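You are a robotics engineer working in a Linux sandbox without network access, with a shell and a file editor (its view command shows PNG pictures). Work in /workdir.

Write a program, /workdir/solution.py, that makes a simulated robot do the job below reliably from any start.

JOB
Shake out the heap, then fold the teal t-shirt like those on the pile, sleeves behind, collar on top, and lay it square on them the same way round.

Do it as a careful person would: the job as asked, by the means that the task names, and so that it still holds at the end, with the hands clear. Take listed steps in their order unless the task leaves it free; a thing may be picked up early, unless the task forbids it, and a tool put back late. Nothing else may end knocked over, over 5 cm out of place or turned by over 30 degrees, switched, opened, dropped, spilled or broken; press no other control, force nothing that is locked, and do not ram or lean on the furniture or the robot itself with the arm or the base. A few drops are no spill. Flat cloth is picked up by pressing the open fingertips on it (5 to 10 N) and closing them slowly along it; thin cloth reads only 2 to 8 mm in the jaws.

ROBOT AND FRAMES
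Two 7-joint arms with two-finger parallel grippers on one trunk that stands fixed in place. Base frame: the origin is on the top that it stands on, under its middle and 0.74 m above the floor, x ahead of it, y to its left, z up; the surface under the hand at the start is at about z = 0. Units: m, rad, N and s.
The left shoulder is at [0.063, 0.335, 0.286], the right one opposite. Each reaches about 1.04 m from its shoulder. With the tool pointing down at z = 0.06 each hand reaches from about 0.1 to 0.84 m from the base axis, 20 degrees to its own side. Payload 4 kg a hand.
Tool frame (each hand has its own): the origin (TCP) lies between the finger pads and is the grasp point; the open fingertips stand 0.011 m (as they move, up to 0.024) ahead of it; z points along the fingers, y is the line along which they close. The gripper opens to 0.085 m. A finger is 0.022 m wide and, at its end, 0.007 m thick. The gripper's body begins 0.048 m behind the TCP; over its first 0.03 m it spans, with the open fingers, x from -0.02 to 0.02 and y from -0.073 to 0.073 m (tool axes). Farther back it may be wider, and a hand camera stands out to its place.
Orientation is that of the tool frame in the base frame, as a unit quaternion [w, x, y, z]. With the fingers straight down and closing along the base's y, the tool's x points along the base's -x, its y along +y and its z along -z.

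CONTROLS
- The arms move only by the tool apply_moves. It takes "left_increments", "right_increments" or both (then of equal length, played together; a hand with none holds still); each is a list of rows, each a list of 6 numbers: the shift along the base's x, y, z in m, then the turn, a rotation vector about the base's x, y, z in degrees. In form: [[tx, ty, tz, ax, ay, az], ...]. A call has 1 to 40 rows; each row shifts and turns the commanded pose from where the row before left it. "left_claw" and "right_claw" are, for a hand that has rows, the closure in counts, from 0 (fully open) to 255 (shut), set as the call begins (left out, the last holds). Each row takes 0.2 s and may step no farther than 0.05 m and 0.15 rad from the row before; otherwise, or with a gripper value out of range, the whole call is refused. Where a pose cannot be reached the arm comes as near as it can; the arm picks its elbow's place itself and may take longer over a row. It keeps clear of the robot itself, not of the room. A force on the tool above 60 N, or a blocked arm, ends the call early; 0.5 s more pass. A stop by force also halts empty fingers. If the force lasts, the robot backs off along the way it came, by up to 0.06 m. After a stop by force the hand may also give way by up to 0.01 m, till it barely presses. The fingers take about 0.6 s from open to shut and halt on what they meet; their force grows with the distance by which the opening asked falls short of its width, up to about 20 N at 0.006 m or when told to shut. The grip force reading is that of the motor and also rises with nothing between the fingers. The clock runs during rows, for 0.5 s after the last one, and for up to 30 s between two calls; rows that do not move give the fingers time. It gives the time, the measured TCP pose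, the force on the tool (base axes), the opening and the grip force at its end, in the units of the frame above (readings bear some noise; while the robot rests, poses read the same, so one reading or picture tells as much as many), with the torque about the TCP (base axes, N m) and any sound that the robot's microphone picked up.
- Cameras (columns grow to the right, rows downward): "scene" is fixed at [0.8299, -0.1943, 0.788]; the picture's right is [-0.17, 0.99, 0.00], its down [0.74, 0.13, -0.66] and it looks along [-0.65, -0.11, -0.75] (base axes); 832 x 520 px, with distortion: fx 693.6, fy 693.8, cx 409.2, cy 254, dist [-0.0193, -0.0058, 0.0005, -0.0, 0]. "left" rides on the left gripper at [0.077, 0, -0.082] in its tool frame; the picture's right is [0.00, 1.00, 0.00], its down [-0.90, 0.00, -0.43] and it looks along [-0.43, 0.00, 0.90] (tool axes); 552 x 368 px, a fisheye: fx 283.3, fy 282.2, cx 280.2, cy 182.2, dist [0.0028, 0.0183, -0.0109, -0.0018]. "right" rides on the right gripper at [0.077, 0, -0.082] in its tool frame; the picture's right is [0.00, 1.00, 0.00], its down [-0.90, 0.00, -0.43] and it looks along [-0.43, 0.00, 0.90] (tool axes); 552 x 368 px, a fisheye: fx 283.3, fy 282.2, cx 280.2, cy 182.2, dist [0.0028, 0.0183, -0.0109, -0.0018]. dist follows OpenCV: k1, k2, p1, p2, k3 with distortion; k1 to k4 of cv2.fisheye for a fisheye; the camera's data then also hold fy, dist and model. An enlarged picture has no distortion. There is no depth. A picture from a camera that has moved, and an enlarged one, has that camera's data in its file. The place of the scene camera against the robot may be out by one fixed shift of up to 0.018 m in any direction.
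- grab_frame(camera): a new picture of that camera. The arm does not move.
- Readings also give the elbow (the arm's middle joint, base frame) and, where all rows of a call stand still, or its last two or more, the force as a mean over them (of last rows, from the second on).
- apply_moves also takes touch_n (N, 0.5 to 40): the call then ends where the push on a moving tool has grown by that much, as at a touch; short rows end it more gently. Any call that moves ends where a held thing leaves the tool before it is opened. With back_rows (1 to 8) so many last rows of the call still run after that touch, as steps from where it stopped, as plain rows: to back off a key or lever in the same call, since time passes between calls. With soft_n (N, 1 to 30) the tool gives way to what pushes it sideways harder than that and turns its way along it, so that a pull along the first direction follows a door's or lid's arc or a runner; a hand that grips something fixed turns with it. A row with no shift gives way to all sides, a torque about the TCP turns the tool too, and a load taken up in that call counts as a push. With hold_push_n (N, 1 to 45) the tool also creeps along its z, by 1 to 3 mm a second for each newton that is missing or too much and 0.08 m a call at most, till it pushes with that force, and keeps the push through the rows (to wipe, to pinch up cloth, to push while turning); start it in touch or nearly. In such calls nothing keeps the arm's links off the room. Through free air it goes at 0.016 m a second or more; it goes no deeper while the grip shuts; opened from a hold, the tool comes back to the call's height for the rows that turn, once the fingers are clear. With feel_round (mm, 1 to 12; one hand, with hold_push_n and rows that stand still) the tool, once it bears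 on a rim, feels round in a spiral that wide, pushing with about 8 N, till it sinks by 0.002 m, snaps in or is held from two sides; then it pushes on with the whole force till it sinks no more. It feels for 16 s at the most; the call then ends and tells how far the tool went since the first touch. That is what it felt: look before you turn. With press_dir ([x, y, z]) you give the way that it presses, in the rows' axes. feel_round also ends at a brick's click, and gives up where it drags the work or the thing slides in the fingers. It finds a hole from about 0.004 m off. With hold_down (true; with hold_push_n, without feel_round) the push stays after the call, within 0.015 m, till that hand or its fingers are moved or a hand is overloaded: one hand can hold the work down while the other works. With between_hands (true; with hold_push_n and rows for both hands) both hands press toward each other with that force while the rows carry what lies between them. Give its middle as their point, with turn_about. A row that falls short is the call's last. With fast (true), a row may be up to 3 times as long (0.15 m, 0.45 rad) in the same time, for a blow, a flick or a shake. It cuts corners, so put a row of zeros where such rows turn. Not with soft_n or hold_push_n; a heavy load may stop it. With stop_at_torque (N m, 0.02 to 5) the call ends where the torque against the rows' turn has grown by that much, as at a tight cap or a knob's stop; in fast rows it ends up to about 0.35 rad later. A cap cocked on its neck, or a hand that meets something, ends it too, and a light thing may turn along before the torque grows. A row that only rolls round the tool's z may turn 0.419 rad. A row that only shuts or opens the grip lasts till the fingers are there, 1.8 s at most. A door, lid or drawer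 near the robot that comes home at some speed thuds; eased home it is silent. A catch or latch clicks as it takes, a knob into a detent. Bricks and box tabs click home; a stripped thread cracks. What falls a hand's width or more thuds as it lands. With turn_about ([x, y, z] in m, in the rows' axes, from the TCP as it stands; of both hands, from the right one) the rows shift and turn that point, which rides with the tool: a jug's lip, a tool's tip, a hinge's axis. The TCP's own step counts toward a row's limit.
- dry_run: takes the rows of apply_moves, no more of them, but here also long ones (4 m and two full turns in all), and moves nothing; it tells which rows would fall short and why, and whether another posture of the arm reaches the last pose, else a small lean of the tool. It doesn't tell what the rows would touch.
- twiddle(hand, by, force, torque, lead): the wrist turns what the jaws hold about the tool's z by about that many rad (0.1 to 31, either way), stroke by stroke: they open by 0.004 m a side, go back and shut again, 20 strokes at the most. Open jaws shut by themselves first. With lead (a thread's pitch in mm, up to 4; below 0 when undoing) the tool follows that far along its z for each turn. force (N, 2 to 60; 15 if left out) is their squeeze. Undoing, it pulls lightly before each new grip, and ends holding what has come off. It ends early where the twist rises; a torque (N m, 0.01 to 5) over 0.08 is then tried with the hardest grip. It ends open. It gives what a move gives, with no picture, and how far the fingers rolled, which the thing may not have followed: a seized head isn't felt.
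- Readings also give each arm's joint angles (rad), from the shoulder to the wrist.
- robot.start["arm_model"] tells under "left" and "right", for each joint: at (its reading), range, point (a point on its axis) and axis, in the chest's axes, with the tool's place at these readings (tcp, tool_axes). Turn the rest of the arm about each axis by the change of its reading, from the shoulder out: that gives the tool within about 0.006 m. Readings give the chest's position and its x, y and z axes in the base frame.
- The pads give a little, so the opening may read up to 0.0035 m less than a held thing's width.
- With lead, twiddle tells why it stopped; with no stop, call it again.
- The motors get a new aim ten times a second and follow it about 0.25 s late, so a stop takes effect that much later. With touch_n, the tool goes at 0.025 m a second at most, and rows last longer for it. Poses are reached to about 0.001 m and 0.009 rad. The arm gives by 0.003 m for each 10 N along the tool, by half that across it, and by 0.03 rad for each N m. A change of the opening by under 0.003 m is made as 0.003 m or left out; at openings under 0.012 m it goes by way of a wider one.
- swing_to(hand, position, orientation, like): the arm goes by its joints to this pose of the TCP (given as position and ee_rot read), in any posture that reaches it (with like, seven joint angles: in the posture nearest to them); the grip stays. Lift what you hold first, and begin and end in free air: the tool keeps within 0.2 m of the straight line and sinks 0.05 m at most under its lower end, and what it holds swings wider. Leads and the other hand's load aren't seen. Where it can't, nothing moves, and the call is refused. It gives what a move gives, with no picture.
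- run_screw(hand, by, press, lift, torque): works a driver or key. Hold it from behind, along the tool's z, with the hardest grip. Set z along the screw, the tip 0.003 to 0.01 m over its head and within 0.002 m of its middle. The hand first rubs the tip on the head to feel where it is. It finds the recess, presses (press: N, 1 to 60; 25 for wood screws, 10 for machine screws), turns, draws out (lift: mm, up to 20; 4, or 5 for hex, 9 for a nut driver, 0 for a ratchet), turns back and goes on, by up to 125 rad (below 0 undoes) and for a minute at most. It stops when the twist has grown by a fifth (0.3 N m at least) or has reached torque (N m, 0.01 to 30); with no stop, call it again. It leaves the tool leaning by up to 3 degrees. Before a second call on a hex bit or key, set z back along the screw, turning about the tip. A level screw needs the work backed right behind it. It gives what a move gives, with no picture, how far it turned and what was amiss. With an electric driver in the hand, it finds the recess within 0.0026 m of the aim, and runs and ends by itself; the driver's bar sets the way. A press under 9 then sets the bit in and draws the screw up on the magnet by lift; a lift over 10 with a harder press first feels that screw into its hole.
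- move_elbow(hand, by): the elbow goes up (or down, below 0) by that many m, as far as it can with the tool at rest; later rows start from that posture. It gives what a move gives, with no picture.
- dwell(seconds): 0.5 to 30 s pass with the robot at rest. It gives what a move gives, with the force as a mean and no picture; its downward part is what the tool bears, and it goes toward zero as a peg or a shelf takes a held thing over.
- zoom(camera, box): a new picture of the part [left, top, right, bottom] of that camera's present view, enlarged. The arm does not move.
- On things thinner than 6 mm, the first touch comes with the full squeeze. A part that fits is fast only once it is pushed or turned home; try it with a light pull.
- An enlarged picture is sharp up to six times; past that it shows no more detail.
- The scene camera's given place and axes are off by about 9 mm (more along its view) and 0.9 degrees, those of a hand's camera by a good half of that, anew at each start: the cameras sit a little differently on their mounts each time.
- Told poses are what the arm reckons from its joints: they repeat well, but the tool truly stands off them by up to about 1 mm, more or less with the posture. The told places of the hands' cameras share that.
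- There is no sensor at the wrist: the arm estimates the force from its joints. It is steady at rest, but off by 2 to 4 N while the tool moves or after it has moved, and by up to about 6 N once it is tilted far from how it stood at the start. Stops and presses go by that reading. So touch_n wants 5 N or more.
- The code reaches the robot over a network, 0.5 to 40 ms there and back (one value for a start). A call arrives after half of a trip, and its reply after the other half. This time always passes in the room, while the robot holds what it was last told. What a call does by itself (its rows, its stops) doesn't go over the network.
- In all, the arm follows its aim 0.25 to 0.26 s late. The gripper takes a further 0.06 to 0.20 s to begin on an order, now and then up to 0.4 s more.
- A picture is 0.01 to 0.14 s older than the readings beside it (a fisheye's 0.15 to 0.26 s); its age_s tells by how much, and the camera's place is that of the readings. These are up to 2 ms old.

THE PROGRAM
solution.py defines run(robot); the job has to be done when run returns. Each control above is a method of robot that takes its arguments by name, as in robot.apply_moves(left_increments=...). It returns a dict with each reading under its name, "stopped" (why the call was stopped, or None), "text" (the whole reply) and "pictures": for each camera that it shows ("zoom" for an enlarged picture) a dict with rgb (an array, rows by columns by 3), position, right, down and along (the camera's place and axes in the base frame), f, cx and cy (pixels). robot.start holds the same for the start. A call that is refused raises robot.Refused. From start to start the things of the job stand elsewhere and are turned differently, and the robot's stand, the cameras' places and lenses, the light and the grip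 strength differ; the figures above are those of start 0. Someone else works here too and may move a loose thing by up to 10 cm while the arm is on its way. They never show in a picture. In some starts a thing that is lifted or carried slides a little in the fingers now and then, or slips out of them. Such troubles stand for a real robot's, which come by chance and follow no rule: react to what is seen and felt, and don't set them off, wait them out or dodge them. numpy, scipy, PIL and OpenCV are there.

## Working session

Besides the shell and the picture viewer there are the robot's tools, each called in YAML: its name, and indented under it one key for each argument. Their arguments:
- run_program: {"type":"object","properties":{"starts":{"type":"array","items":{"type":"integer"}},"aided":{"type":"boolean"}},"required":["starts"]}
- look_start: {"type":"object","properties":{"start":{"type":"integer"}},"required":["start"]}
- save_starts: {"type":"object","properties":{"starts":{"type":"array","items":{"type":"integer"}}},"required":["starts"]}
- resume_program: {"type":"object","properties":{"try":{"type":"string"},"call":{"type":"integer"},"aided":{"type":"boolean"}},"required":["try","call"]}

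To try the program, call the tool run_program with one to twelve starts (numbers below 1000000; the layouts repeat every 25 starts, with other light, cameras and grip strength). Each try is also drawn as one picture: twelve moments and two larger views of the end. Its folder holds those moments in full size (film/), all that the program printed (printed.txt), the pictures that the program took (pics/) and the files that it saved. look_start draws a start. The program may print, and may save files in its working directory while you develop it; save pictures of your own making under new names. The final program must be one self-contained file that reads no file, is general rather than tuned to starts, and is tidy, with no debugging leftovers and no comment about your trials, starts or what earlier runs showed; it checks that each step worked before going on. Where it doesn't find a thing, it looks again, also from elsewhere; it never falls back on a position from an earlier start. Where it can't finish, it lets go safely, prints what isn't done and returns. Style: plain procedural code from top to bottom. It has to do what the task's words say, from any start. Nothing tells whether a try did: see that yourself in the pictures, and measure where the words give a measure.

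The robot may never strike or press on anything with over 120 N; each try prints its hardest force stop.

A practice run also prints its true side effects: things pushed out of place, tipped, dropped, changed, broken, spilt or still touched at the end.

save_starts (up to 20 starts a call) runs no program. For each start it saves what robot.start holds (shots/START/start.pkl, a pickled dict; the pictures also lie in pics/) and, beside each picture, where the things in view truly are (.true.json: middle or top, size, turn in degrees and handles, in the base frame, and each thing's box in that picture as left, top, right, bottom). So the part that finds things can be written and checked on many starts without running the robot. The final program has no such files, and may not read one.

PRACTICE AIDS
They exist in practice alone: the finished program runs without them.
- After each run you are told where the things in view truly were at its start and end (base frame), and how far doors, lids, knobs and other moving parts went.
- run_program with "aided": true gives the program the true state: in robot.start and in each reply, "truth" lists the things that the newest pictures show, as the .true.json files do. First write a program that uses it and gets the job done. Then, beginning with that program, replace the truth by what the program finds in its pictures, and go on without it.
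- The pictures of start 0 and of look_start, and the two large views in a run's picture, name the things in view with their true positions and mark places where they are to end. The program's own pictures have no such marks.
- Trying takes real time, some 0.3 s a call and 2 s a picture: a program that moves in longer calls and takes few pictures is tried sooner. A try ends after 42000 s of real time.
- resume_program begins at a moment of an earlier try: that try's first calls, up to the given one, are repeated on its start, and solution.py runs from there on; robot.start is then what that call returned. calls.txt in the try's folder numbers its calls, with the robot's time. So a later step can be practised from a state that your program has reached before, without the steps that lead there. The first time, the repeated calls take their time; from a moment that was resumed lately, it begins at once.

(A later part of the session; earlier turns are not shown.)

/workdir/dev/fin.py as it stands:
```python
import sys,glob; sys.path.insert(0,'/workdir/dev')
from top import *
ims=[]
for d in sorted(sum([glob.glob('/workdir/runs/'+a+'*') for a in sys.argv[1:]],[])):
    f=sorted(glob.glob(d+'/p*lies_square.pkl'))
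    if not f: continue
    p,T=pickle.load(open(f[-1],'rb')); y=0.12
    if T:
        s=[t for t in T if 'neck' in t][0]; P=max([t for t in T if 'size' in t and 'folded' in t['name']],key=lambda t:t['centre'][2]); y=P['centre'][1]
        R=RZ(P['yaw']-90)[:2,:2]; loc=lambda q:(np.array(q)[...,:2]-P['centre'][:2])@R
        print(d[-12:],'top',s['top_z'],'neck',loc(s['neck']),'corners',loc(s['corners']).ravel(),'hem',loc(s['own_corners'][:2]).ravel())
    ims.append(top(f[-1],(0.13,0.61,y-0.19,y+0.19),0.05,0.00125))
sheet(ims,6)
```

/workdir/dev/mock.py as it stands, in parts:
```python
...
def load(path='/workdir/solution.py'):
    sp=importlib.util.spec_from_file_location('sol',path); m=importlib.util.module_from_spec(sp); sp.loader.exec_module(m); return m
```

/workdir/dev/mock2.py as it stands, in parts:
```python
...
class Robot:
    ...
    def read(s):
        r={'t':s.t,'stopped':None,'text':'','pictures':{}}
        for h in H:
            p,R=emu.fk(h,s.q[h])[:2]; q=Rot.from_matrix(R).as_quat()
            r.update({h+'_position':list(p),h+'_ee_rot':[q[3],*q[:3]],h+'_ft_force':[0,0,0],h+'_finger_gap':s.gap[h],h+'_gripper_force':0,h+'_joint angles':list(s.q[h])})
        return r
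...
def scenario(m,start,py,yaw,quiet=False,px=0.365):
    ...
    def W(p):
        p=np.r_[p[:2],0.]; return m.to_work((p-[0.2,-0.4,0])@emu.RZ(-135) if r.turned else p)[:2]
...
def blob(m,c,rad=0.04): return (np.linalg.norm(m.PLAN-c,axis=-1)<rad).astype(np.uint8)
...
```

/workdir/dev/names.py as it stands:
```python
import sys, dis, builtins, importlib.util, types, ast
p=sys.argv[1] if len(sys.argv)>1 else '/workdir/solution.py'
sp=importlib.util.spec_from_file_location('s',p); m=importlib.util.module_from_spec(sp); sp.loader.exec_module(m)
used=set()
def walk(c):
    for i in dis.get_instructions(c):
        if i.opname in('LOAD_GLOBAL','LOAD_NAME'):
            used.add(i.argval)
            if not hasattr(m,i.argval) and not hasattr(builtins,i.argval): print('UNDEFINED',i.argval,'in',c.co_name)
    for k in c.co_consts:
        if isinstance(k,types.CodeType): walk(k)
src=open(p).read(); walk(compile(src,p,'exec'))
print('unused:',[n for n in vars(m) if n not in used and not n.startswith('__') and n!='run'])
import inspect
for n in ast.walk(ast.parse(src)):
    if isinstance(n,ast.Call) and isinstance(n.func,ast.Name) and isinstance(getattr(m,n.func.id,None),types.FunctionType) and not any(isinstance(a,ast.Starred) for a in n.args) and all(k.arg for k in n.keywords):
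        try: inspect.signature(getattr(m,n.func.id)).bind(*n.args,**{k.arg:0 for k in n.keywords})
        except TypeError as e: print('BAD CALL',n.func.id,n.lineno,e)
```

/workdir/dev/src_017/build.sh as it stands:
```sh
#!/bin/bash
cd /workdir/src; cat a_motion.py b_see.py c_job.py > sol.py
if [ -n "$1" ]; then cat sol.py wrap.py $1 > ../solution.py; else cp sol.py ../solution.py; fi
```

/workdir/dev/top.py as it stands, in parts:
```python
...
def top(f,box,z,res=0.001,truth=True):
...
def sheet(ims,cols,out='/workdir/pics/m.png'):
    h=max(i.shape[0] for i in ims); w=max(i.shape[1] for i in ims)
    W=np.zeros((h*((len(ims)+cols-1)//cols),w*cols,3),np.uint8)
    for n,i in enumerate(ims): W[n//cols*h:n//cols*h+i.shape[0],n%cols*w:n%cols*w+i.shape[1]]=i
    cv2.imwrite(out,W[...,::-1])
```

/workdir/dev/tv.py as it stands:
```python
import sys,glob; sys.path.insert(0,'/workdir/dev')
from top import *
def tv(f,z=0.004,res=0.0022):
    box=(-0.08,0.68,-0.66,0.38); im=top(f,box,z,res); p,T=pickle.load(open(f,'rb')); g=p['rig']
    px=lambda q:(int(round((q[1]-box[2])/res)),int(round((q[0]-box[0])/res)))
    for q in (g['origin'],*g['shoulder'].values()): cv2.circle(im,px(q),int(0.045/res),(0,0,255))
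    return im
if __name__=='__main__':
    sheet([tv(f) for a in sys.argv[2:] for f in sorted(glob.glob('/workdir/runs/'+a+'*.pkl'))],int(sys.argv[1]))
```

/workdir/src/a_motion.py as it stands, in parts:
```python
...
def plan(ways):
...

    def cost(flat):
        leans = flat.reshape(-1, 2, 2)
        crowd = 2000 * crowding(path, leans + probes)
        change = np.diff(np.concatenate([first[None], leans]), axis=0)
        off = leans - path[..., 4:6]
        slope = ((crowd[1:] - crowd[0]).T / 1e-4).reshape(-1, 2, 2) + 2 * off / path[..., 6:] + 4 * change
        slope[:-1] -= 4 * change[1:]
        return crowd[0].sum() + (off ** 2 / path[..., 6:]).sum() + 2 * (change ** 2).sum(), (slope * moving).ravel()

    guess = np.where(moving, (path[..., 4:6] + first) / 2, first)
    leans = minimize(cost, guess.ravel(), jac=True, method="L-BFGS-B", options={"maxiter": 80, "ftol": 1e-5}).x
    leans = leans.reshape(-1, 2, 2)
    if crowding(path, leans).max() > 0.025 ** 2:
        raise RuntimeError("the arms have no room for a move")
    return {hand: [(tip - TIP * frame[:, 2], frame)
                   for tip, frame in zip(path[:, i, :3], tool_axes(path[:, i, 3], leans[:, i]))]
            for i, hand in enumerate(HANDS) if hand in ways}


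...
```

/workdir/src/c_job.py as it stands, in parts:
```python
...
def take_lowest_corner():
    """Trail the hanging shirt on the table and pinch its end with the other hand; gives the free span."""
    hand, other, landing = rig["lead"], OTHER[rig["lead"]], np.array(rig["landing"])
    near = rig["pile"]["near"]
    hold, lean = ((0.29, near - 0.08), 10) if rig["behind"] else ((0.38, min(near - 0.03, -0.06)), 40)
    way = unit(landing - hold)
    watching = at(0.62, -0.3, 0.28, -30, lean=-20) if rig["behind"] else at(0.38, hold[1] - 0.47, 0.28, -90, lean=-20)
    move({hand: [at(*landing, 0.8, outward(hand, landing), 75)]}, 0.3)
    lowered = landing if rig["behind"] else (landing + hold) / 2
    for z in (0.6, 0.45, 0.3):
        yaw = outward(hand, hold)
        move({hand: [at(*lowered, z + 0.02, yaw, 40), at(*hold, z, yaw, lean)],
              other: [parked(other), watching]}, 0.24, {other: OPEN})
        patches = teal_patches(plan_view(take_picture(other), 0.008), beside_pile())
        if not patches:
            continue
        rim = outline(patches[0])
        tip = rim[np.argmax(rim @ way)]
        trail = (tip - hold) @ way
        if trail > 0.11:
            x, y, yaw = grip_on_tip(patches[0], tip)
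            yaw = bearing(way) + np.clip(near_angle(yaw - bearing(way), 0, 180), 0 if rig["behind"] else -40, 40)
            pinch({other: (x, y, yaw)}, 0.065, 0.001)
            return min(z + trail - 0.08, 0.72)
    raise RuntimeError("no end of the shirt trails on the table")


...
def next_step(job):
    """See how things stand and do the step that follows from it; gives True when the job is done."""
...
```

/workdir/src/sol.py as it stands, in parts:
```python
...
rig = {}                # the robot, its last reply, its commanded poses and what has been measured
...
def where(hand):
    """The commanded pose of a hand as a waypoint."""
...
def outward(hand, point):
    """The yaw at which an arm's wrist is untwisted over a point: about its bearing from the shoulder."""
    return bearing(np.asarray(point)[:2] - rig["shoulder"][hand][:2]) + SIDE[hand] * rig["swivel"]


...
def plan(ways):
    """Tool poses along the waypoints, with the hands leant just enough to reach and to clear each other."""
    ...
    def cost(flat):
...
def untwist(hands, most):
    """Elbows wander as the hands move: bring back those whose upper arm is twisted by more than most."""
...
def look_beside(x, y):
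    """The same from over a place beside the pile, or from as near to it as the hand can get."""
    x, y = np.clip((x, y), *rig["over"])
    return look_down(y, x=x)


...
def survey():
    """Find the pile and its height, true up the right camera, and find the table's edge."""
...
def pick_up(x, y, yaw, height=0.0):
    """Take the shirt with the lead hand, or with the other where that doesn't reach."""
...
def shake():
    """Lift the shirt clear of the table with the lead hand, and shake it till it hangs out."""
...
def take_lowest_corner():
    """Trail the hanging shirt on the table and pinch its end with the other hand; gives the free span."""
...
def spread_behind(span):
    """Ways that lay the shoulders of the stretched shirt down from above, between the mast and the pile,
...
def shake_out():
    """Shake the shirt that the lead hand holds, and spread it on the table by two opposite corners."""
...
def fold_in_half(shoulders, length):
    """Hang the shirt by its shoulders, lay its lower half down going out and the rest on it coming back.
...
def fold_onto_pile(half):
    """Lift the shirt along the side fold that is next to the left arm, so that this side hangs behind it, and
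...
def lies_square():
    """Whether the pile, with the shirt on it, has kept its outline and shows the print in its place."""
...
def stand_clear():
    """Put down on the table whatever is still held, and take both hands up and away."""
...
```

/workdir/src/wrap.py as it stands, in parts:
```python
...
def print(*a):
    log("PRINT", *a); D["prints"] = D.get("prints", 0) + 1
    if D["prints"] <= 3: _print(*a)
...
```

```bash
cd /workdir && python3 - <<'E'
s=open('src/c_job.py').read()
s=s.replace('''outward(hand, landing), 75)]}, 0.3)
''','''outward(hand, landing), 75)]}, 0.3)
    untwist([hand], 0.5)
''')
open('src/c_job.py','w').write(s)
E
cd src && ./build.sh x2.py && cd .. && for a in "2 0.155 0" "2 0.135 0" "3 0.175 2" "6 0.145 -1" "18 0.12 3" "0 0.11 2"; do python3 dev/mock2.py $a q 2>&1 | tail -12 | cut -c1-210; done; python3 dev/mock2.py 0 0.11 2 | grep -c untwist
```

```text
2 0.155 0.0 t 156
 42 t= 92.2 shake_out    r19 gap 0.16 wall 0.12 lamp 0.27 mast 0.126 -0.007 lim j3 -0.32 j6 0.12 [0.74 -0.73 0.54] 11 [0.7 -0. -3.4 1.1 0.1 1.9 0.1] [0.51 -0.07 0.54] 26 [2.2 0.7 -1.3 0.4 0.8 1.8 0.4] <<<<
 43 t= 96.9 shake_out    r21 gap 0.14 wall 0.12 lamp 0.46 mast 0.054 -0.006 lim j3 -0.31 j4 0.09 [0.23 -0.55 0.1 ] 8 [0.4 0.8 -1.5 2.4 0.9 1.  0.5] [0.04 -0.06 0.04] 13 [2.5 0.9 -1.1 2.4 1.  0.8 -0.3] <<<<
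2 0.135 0.0 t 151
 42 t= 91.9 shake_out    r17 gap 0.16 wall 0.12 lamp 0.27 mast 0.125 0.044 lim j3 -0.36 j6 0.08 [0.74 -0.75 0.54] 11 [0.7 -0. -3.4 1.1 0.1 1.9 0. ] [0.51 -0.09 0.54] 25 [-0.5 -0.6 -2.2 0.5 -0.9 1.9 0.9] <<<<
 43 t= 96.8 shake_out    r22 gap 0.32 wall 0.12 lamp 0.46 mast 0.055 0.058 lim j3 -0.35 j4 0.08 [0.23 -0.55 0.1 ] 8 [0.4 0.8 -1.5 2.4 0.9 1.  0.5] [0.05 -0.08 0.04] 16 [0.4 -0.6 -2.4 2.4 -0.6 0.6 1.8] <<<<
3 0.175 2.0 t 151
 42 t= 91.8 shake_out    r17 gap 0.18 wall 0.12 lamp 0.27 mast 0.119 0.054 lim j3 -0.24 j6 0.08 [0.75 -0.7  0.54] 11 [0.7 -0.1 -3.3 1.  0.1 1.9 0.1] [0.5 -0.05 0.54] 26 [-0.4 -0.6 -2.2 0.5 -0.9 1.9 0.8] <<<<
 43 t= 96.5 shake_out    r21 gap 0.34 wall 0.12 lamp 0.46 mast 0.052 0.077 lim j3 -0.23 j4 0.08 [0.23 -0.55 0.1 ] 7 [0.4 0.8 -1.5 2.4 0.9 1.  0.4] [0.03 -0.06 0.04] 13 [0.6 -0.6 -2.4 2.4 -0.7 0.6 1.7] <<<<
6 0.145 -1.0 t 151
 42 t= 92.6 shake_out    r17 gap 0.17 wall 0.12 lamp 0.27 mast 0.128 0.043 lim j3 -0.36 j6 0.09 [0.74 -0.74 0.54] 11 [0.7 -0. -3.4 1.1 0.1 1.9 0. ] [0.52 -0.09 0.54] 26 [-0.5 -0.6 -2.2 0.5 -0.9 1.8 0.8] <<<<
 43 t= 97.3 shake_out    r21 gap 0.33 wall 0.12 lamp 0.46 mast 0.055 0.060 lim j3 -0.35 j4 0.08 [0.24 -0.55 0.1 ] 8 [0.4 0.8 -1.5 2.4 0.9 0.9 0.5] [0.05 -0.07 0.04] 13 [0.4 -0.6 -2.5 2.4 -0.6 0.5 1.7] <<<<
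18 0.12 3.0 t 151
 42 t= 92.0 shake_out    r18 gap 0.16 wall 0.12 lamp 0.26 mast 0.118 0.043 lim j3 -0.31 j6 0.08 [0.76 -0.74 0.54] 11 [0.7 -0.1 -3.4 1.  0.1 1.9 -0. ] [0.5 -0.1  0.54] 23 [-0.5 -0.6 -2.2 0.5 -0.9 1.9 0.9] <<<<
 43 t= 96.9 shake_out    r22 gap 0.30 wall 0.12 lamp 0.45 mast 0.050 0.053 lim j3 -0.30 j4 0.08 [0.23 -0.56 0.1 ] 6 [0.4 0.9 -1.6 2.4 0.9 1.  0.4] [0.03 -0.12 0.04] 22 [0.3 -0.7 -2.4 2.4 -0.6 0.7 1.9] <<<<
0 0.11 2.0 t 120

3
```

```bash
cd /workdir && cat > /tmp/t.py <<'E'
import sys; sys.path.insert(0,'/workdir/dev')
from mock2 import *
for py in (0.155,0.145):
    m=load('/workdir/src/sol.py'); r=scenario(m,2,py,0,True)
    m.survey(); m.pick_up(*r.W([0.25,-0.234]),130)
    m.teal_patches=lambda *a:[blob(m,m.where('right')[:2]+[0.13,-0.05])]
    m.shake(); span=m.take_lowest_corner(); w=m.spread_behind(span); print(span,m.where('right').round(2))
    P=m.plan({h:x[:3] for h,x in w.items()})
    for (t,f),(tl,fl) in zip(P['right'],P['left']): print(t.round(2),f[:,2].round(2),'wrist',(t-m.rig['links'][2]*f[:,2]).round(2),'|',tl.round(2),fl[:,2].round(2))
E
python3 /tmp/t.py
```

```text
0.6966166201341245 [ 0.29 -0.06  0.6  -8.24  0.41 -0.04  1.    1.  ]
[ 0.31 -0.07  0.62] [ 0.49  0.08 -0.87] wrist [ 0.16 -0.09  0.89] | [ 0.47 -0.16  0.1 ] [-0.  0. -1.]
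[ 0.34 -0.07  0.62] [ 0.61  0.23 -0.76] wrist [ 0.15 -0.14  0.85] | [ 0.51 -0.21  0.17] [-0.  0. -1.]
[ 0.37 -0.08  0.61] [ 0.74  0.49 -0.46] wrist [ 0.14 -0.23  0.75] | [ 0.54 -0.25  0.25] [-0.  0. -1.]
[ 0.41 -0.07  0.62] [ 0.48  0.23 -0.85] wrist [ 0.26 -0.14  0.88] | [ 0.58 -0.3   0.32] [ 0.  0. -1.]
[ 0.42 -0.07  0.61] [ 0.4   0.2  -0.89] wrist [ 0.3  -0.13  0.89] | [ 0.61 -0.39  0.38] [ 0.01  0.   -1.  ]
[ 0.44 -0.07  0.61] [ 0.4   0.2  -0.89] wrist [ 0.31 -0.13  0.88] | [ 0.63 -0.47  0.43] [ 0.03  0.01 -1.  ]
[ 0.45 -0.07  0.6 ] [ 0.41  0.2  -0.89] wrist [ 0.33 -0.14  0.87] | [ 0.66 -0.56  0.48] [ 0.07  0.01 -1.  ]
[ 0.47 -0.07  0.59] [ 0.41  0.21 -0.89] wrist [ 0.34 -0.14  0.86] | [ 0.69 -0.64  0.53] [ 0.15  0.03 -0.99]
[ 0.48 -0.07  0.58] [ 0.41  0.22 -0.88] wrist [ 0.35 -0.14  0.86] | [ 0.71 -0.73  0.58] [ 0.28  0.04 -0.96]
[ 0.51 -0.07  0.54] [ 0.37  0.24 -0.9 ] wrist [ 0.4  -0.15  0.82] | [ 0.74 -0.73  0.54] [ 0.19  0.03 -0.98]
0.6960351392914852 [ 0.29 -0.07  0.6  -9.6   0.41 -0.04  1.    1.  ]
[ 0.31 -0.08  0.62] [ 0.39  0.03 -0.92] wrist [ 0.19 -0.09  0.91] | [ 0.47 -0.17  0.1 ] [-0.  0. -1.]
[ 0.35 -0.08  0.62] [ 0.4   0.09 -0.91] wrist [ 0.22 -0.1   0.9 ] | [ 0.51 -0.21  0.17] [-0.  0. -1.]
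[ 0.38 -0.08  0.62] [ 0.4   0.13 -0.91] wrist [ 0.25 -0.12  0.9 ] | [ 0.54 -0.26  0.25] [ 0.  0. -1.]
[ 0.41 -0.08  0.62] [ 0.41  0.17 -0.89] wrist [ 0.28 -0.14  0.9 ] | [ 0.58 -0.3   0.32] [ 0.01  0.   -1.  ]
[ 0.42 -0.08  0.61] [ 0.41  0.17 -0.9 ] wrist [ 0.3  -0.13  0.89] | [ 0.61 -0.39  0.38] [ 0.02  0.   -1.  ]
[ 0.44 -0.08  0.61] [ 0.41  0.17 -0.9 ] wrist [ 0.31 -0.13  0.88] | [ 0.63 -0.47  0.43] [ 0.04  0.01 -1.  ]
[ 0.45 -0.08  0.6 ] [ 0.41  0.17 -0.9 ] wrist [ 0.32 -0.14  0.87] | [ 0.66 -0.56  0.48] [ 0.08  0.01 -1.  ]
[ 0.47 -0.08  0.59] [ 0.41  0.18 -0.89] wrist [ 0.34 -0.14  0.87] | [ 0.69 -0.65  0.53] [ 0.15  0.02 -0.99]
[ 0.48 -0.08  0.58] [ 0.41  0.2  -0.89] wrist [ 0.35 -0.14  0.86] | [ 0.71 -0.74  0.58] [ 0.28  0.03 -0.96]
[ 0.51 -0.08  0.54] [ 0.37  0.23 -0.9 ] wrist [ 0.4  -0.15  0.82] | [ 0.74 -0.74  0.54] [ 0.19  0.02 -0.98]
```

```bash
cd /workdir && cat > dev/optchk.py <<'E'
import sys,time; sys.path.insert(0,'/workdir/dev')
from mock2 import *
from scipy.optimize import minimize
rng=np.random.default_rng(0); rows=[]
def mini(cost,x0,**k):
    out=[]
    for sc in (1,0.1):
        t=time.time()
        def c(x):
            v,g=cost(x*sc); return v,g*sc
        r=minimize(c,x0/sc,**k); r.x=r.x*sc; out.append((r,time.time()-t))
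    rows.append([out[0][0].fun,out[1][0].fun,out[0][0].nit,out[1][0].nit,out[0][1],out[1][1]])
    if abs(rows[-1][0]-rows[-1][1])>0.3: print([f.name for f in traceback.extract_stack()][-4],np.round(rows[-1],2),out[0][0].message[:20],out[1][0].message[:20])
    return out[1][0]
for it in range(int(sys.argv[1])):
    start=[2,0,3,7][it%4]; turned=start in(2,3)
    m=load('/workdir/src/sol.py'); m.minimize=mini; r=scenario(m,start,rng.uniform(0.12,0.18) if turned else rng.uniform(0.06,0.15),rng.uniform(-3,5),True)
    try:
        m.survey(); m.pick_up(*r.W([0.25,-0.234]),130)
        m.teal_patches=lambda *a:[blob(m,m.where('right')[:2]+[0.13,-0.05] if r.turned else m.where('left')[:2]+[0.04,-0.11])]
        m.shake_out(); m.look_beside(0.43,-0.39)
        m.fold_in_half({'right':(0.135,-0.085,-2),'left':(0.48,-0.29,-57)} if r.turned else {'left':(0.23,-0.145,-20),'right':(0.5,-0.44,-76)},0.357); m.look_beside(0.43,-0.39)
        m.fold_onto_pile(dict(fold=np.array([0.52,0.06 if r.turned else -0.4]),yaw=0,length=.357)); m.lies_square(); m.stand_clear()
    except RuntimeError as e: print('FAIL',e)
print(np.array(rows).sum(0).round(1),len(rows))
E
timeout 550 python3 dev/optchk.py 16
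```

```text
[ 338.   338.  7277.  7111.    20.    18.2] 568
```

```bash
cd /workdir && python3 - <<'E'
s=open('src/a_motion.py').read()
s=s.replace('''    def cost(flat):
        leans = flat.reshape(-1, 2, 2)
''','''    def cost(tenths):
        leans = tenths.reshape(-1, 2, 2) / 10
''').replace('''        return crowd[0].sum() + (off ** 2 / path[..., 6:]).sum() + 2 * (change ** 2).sum(), (slope * moving).ravel()
''','''        total = crowd[0].sum() + (off ** 2 / path[..., 6:]).sum() + 2 * (change ** 2).sum()
        return total, (slope * moving).ravel() / 10
''').replace('''    leans = minimize(cost, guess.ravel(), jac=True, method="L-BFGS-B", options={"maxiter": 80, "ftol": 1e-5}).x
    leans = leans.reshape(-1, 2, 2)
''','''    best = minimize(cost, 10 * guess.ravel(), jac=True, method="L-BFGS-B", options={"maxiter": 80, "ftol": 1e-5})
    leans = best.x.reshape(-1, 2, 2) / 10
''')
open('src/a_motion.py','w').write(s)
E
cd src && ./build.sh x2.py && cd .. && python3 /tmp/t.py | head -6; python3 dev/names.py
```

```text
0.6966166201341245 [ 0.29 -0.06  0.6  -8.24  0.41 -0.04  1.    1.  ]
[ 0.31 -0.07  0.62] [ 0.39  0.04 -0.92] wrist [ 0.19 -0.08  0.91] | [ 0.47 -0.16  0.1 ] [-0.  0. -1.]
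[ 0.35 -0.07  0.62] [ 0.39  0.1  -0.91] wrist [ 0.22 -0.1   0.9 ] | [ 0.51 -0.21  0.17] [-0.  0. -1.]
[ 0.38 -0.07  0.62] [ 0.4   0.15 -0.9 ] wrist [ 0.25 -0.12  0.9 ] | [ 0.54 -0.25  0.25] [-0.  0. -1.]
[ 0.41 -0.07  0.62] [ 0.41  0.2  -0.89] wrist [ 0.28 -0.14  0.9 ] | [ 0.58 -0.3   0.32] [ 0.  0. -1.]
[ 0.42 -0.07  0.61] [ 0.4   0.2  -0.89] wrist [ 0.3  -0.13  0.89] | [ 0.61 -0.39  0.38] [ 0.02  0.   -1.  ]
unused: []
```

run_program:
  starts: [677,678,681,693,702,703,706,718,727,728,731,743]
  aided: true

```text
start 677: the program ran to its end; ended at 202 s after 118 calls; force stops 0; side effects: none; picture: runs/024_start677/film.png
truly, at the start (base frame, m): teal t-shirt middle [-0.188, 0.038, 0.041], its own corners (two of the hem, then the upper outer ends) [[-0.246, -0.038, 0.009], [-0.198, 0.06, 0.001], [-0.173, -0.099, 0.008], [-0.287, 0.03, 0.001]], the middle of its top edge [-0.088, 0.089, 0.004], 12% lying open
truly, at the end (base frame, m): teal t-shirt middle [-0.521, -0.272, 0.051], its own corners (two of the hem, then the upper outer ends) [[-0.347, -0.338, 0.044], [-0.426, -0.374, 0.041], [-0.469, -0.287, 0.04], [-0.525, -0.323, 0.048]], the middle of its top edge [-0.386, -0.382, 0.05], 29% lying open; folded teal t-shirt middle [-0.508, -0.271, 0.029], turned -135.0 degrees; folded teal t-shirt middle [-0.493, -0.281, 0.009], turned -137.0 degrees
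The shirt lies folded on the pile.

start 678: the program ran to its end; ended at 213 s after 120 calls; force stops 0; side effects: none; picture: runs/024_start678/film.png
truly, at the start (base frame, m): teal t-shirt middle [-0.188, 0.038, 0.041], its own corners (two of the hem, then the upper outer ends) [[-0.246, -0.038, 0.009], [-0.198, 0.06, 0.001], [-0.173, -0.099, 0.008], [-0.287, 0.03, 0.001]], the middle of its top edge [-0.088, 0.089, 0.004], 12% lying open
truly, at the end (base frame, m): teal t-shirt middle [-0.547, -0.287, 0.051], its own corners (two of the hem, then the upper outer ends) [[-0.356, -0.358, 0.043], [-0.458, -0.377, 0.042], [-0.507, -0.288, 0.04], [-0.548, -0.348, 0.055]], the middle of its top edge [-0.407, -0.399, 0.056], 29% lying open; folded teal t-shirt middle [-0.526, -0.289, 0.029], turned -132.0 degrees; folded teal t-shirt middle [-0.51, -0.295, 0.009], turned -135.0 degrees
The shirt lies folded on the pile.

start 681: the program ran to its end; ended at 203 s after 119 calls; force stops 0; side effects: none; picture: runs/024_start681/film.png
truly, at the start (base frame, m): teal t-shirt middle [-0.188, 0.038, 0.041], its own corners (two of the hem, then the upper outer ends) [[-0.246, -0.038, 0.009], [-0.198, 0.06, 0.001], [-0.173, -0.099, 0.008], [-0.287, 0.03, 0.001]], the middle of its top edge [-0.088, 0.089, 0.004], 12% lying open
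truly, at the end (base frame, m): teal t-shirt middle [-0.522, -0.264, 0.052], its own corners (two of the hem, then the upper outer ends) [[-0.312, -0.32, 0.043], [-0.433, -0.338, 0.041], [-0.476, -0.254, 0.04], [-0.513, -0.328, 0.049]], the middle of its top edge [-0.393, -0.39, 0.053], 28% lying open; folded teal t-shirt middle [-0.499, -0.269, 0.029], turned -134.0 degrees; folded teal t-shirt middle [-0.484, -0.278, 0.009], turned -137.0 degrees
The shirt lies folded on the pile.

start 693: the program ran to its end; ended at 208 s after 118 calls; force stops 0; side effects: none; picture: runs/024_start693/film.png
truly, at the start (base frame, m): teal t-shirt middle [-0.188, 0.038, 0.041], its own corners (two of the hem, then the upper outer ends) [[-0.246, -0.038, 0.009], [-0.198, 0.06, 0.001], [-0.173, -0.099, 0.008], [-0.287, 0.03, 0.001]], the middle of its top edge [-0.088, 0.089, 0.004], 12% lying open
truly, at the end (base frame, m): teal t-shirt middle [-0.514, -0.257, 0.054], its own corners (two of the hem, then the upper outer ends) [[-0.335, -0.314, 0.049], [-0.404, -0.359, 0.041], [-0.488, -0.244, 0.04], [-0.493, -0.29, 0.066]], the middle of its top edge [-0.412, -0.378, 0.058], 26% lying open; folded teal t-shirt middle [-0.502, -0.265, 0.029], turned -133.0 degrees; folded teal t-shirt middle [-0.486, -0.273, 0.009], turned -136.0 degrees
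The shirt lies folded on the pile.

start 702: the program ran to its end; ended at 131 s after 65 calls; force stops 0; side effects: staff tee is still touched; picture: runs/024_start702/film.png
truly, at the start (base frame, m): teal t-shirt middle [-0.188, 0.038, 0.041], its own corners (two of the hem, then the upper outer ends) [[-0.246, -0.038, 0.009], [-0.198, 0.06, 0.001], [-0.173, -0.099, 0.008], [-0.287, 0.03, 0.001]], the middle of its top edge [-0.088, 0.089, 0.004], 12% lying open
truly, at the end (base frame, m): teal t-shirt middle [-0.057, 0.004, 0.023], its own corners (two of the hem, then the upper outer ends) [[0.043, 0.112, 0.033], [-0.09, 0.144, 0.026], [-0.12, -0.374, 0.018], [-0.147, 0.103, 0.002]], the middle of its top edge [-0.03, -0.066, 0.025], 24% lying open
dev time limit

start 703: the program ran to its end; ended at 220 s after 125 calls; force stops 0; side effects: none; picture: runs/024_start703/film.png
truly, at the start (base frame, m): teal t-shirt middle [-0.188, 0.038, 0.041], its own corners (two of the hem, then the upper outer ends) [[-0.246, -0.038, 0.009], [-0.198, 0.06, 0.001], [-0.173, -0.099, 0.008], [-0.287, 0.03, 0.001]], the middle of its top edge [-0.088, 0.089, 0.004], 12% lying open
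truly, at the end (base frame, m): teal t-shirt middle [-0.55, -0.282, 0.053], its own corners (two of the hem, then the upper outer ends) [[-0.322, -0.336, 0.028], [-0.453, -0.33, 0.047], [-0.511, -0.289, 0.04], [-0.552, -0.337, 0.058]], the middle of its top edge [-0.417, -0.393, 0.053], 28% lying open; folded teal t-shirt middle [-0.526, -0.289, 0.029], turned -132.0 degrees; folded teal t-shirt middle [-0.51, -0.295, 0.009], turned -135.0 degrees
The shirt lies folded on the pile.

start 706: the program ran to its end; ended at 209 s after 118 calls; force stops 0; side effects: none; picture: runs/024_start706/film.png
truly, at the start (base frame, m): teal t-shirt middle [-0.188, 0.038, 0.041], its own corners (two of the hem, then the upper outer ends) [[-0.246, -0.038, 0.009], [-0.198, 0.06, 0.001], [-0.173, -0.099, 0.008], [-0.287, 0.03, 0.001]], the middle of its top edge [-0.088, 0.089, 0.004], 12% lying open
truly, at the end (base frame, m): teal t-shirt middle [-0.522, -0.257, 0.053], its own corners (two of the hem, then the upper outer ends) [[-0.314, -0.319, 0.041], [-0.417, -0.333, 0.041], [-0.487, -0.235, 0.04], [-0.53, -0.307, 0.048]], the middle of its top edge [-0.41, -0.378, 0.054], 27% lying open; folded teal t-shirt middle [-0.499, -0.268, 0.029], turned -134.0 degrees; folded teal t-shirt middle [-0.484, -0.278, 0.009], turned -137.0 degrees
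The shirt lies folded on the pile.

start 718: the program ran to its end; ended at 214 s after 120 calls; force stops 0; side effects: none; picture: runs/024_start718/film.png
truly, at the start (base frame, m): teal t-shirt middle [-0.188, 0.038, 0.041], its own corners (two of the hem, then the upper outer ends) [[-0.246, -0.038, 0.009], [-0.198, 0.06, 0.001], [-0.173, -0.099, 0.008], [-0.287, 0.03, 0.001]], the middle of its top edge [-0.088, 0.089, 0.004], 12% lying open
truly, at the end (base frame, m): teal t-shirt middle [-0.526, -0.261, 0.052], its own corners (two of the hem, then the upper outer ends) [[-0.31, -0.32, 0.038], [-0.429, -0.314, 0.048], [-0.492, -0.263, 0.04], [-0.516, -0.327, 0.05]], the middle of its top edge [-0.392, -0.377, 0.051], 28% lying open; folded teal t-shirt middle [-0.503, -0.268, 0.029], turned -133.0 degrees; folded teal t-shirt middle [-0.487, -0.275, 0.009], turned -136.0 degrees
The shirt lies folded on the pile.

start 727: the program ran to its end; ended at 211 s after 119 calls; force stops 0; side effects: none; picture: runs/024_start727/film.png
truly, at the start (base frame, m): teal t-shirt middle [-0.188, 0.038, 0.041], its own corners (two of the hem, then the upper outer ends) [[-0.246, -0.038, 0.009], [-0.198, 0.06, 0.001], [-0.173, -0.099, 0.008], [-0.287, 0.03, 0.001]], the middle of its top edge [-0.088, 0.089, 0.004], 12% lying open
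truly, at the end (base frame, m): teal t-shirt middle [-0.527, -0.26, 0.051], its own corners (two of the hem, then the upper outer ends) [[-0.338, -0.346, 0.041], [-0.415, -0.345, 0.041], [-0.507, -0.251, 0.04], [-0.513, -0.3, 0.049]], the middle of its top edge [-0.424, -0.391, 0.056], 28% lying open; folded teal t-shirt middle [-0.505, -0.269, 0.029], turned -135.0 degrees
The shirt lies folded on the pile.

start 728: the program ran to its end; ended at 209 s after 124 calls; force stops 0; side effects: none; picture: runs/024_start728/film.png
truly, at the start (base frame, m): teal t-shirt middle [-0.188, 0.038, 0.041], its own corners (two of the hem, then the upper outer ends) [[-0.246, -0.038, 0.009], [-0.198, 0.06, 0.001], [-0.173, -0.099, 0.008], [-0.287, 0.03, 0.001]], the middle of its top edge [-0.088, 0.089, 0.004], 12% lying open
truly, at the end (base frame, m): teal t-shirt middle [-0.55, -0.279, 0.053], its own corners (two of the hem, then the upper outer ends) [[-0.334, -0.351, 0.038], [-0.431, -0.326, 0.041], [-0.536, -0.28, 0.04], [-0.54, -0.331, 0.048]], the middle of its top edge [-0.446, -0.406, 0.063], 27% lying open; folded teal t-shirt middle [-0.526, -0.289, 0.029], turned -132.0 degrees; folded teal t-shirt middle [-0.51, -0.295, 0.009], turned -135.0 degrees
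The shirt lies folded on the pile.

start 731: the program ran to its end; ended at 203 s after 119 calls; force stops 0; side effects: none; picture: runs/024_start731/film.png
truly, at the start (base frame, m): teal t-shirt middle [-0.188, 0.038, 0.041], its own corners (two of the hem, then the upper outer ends) [[-0.246, -0.038, 0.009], [-0.198, 0.06, 0.001], [-0.173, -0.099, 0.008], [-0.287, 0.03, 0.001]], the middle of its top edge [-0.088, 0.089, 0.004], 12% lying open
truly, at the end (base frame, m): teal t-shirt middle [-0.524, -0.26, 0.053], its own corners (two of the hem, then the upper outer ends) [[-0.31, -0.324, 0.049], [-0.427, -0.298, 0.041], [-0.481, -0.249, 0.04], [-0.506, -0.313, 0.048]], the middle of its top edge [-0.4, -0.381, 0.047], 27% lying open; folded teal t-shirt middle [-0.502, -0.276, 0.029], turned -132.0 degrees; folded teal t-shirt middle [-0.485, -0.281, 0.009], turned -134.0 degrees
The shirt lies folded on the pile.

start 743: the program ran to its end; ended at 214 s after 109 calls; force stops 0; side effects: staff tee is still touched; picture: runs/024_start743/film.png
truly, at the start (base frame, m): teal t-shirt middle [-0.188, 0.038, 0.041], its own corners (two of the hem, then the upper outer ends) [[-0.246, -0.038, 0.009], [-0.198, 0.06, 0.001], [-0.173, -0.099, 0.008], [-0.287, 0.03, 0.001]], the middle of its top edge [-0.088, 0.089, 0.004], 12% lying open
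truly, at the end (base frame, m): teal t-shirt middle [-0.087, -0.1, 0.03], its own corners (two of the hem, then the upper outer ends) [[0.037, 0.057, 0.014], [0.127, 0.16, 0.012], [-0.16, -0.002, 0.001], [-0.141, -0.305, 0.001]], the middle of its top edge [-0.109, -0.304, 0.022], 23% lying open
A step failed: stopped in row 3 (right hand): the held thing left the tool; the commanded pose is now the measured one
dev time limit
```

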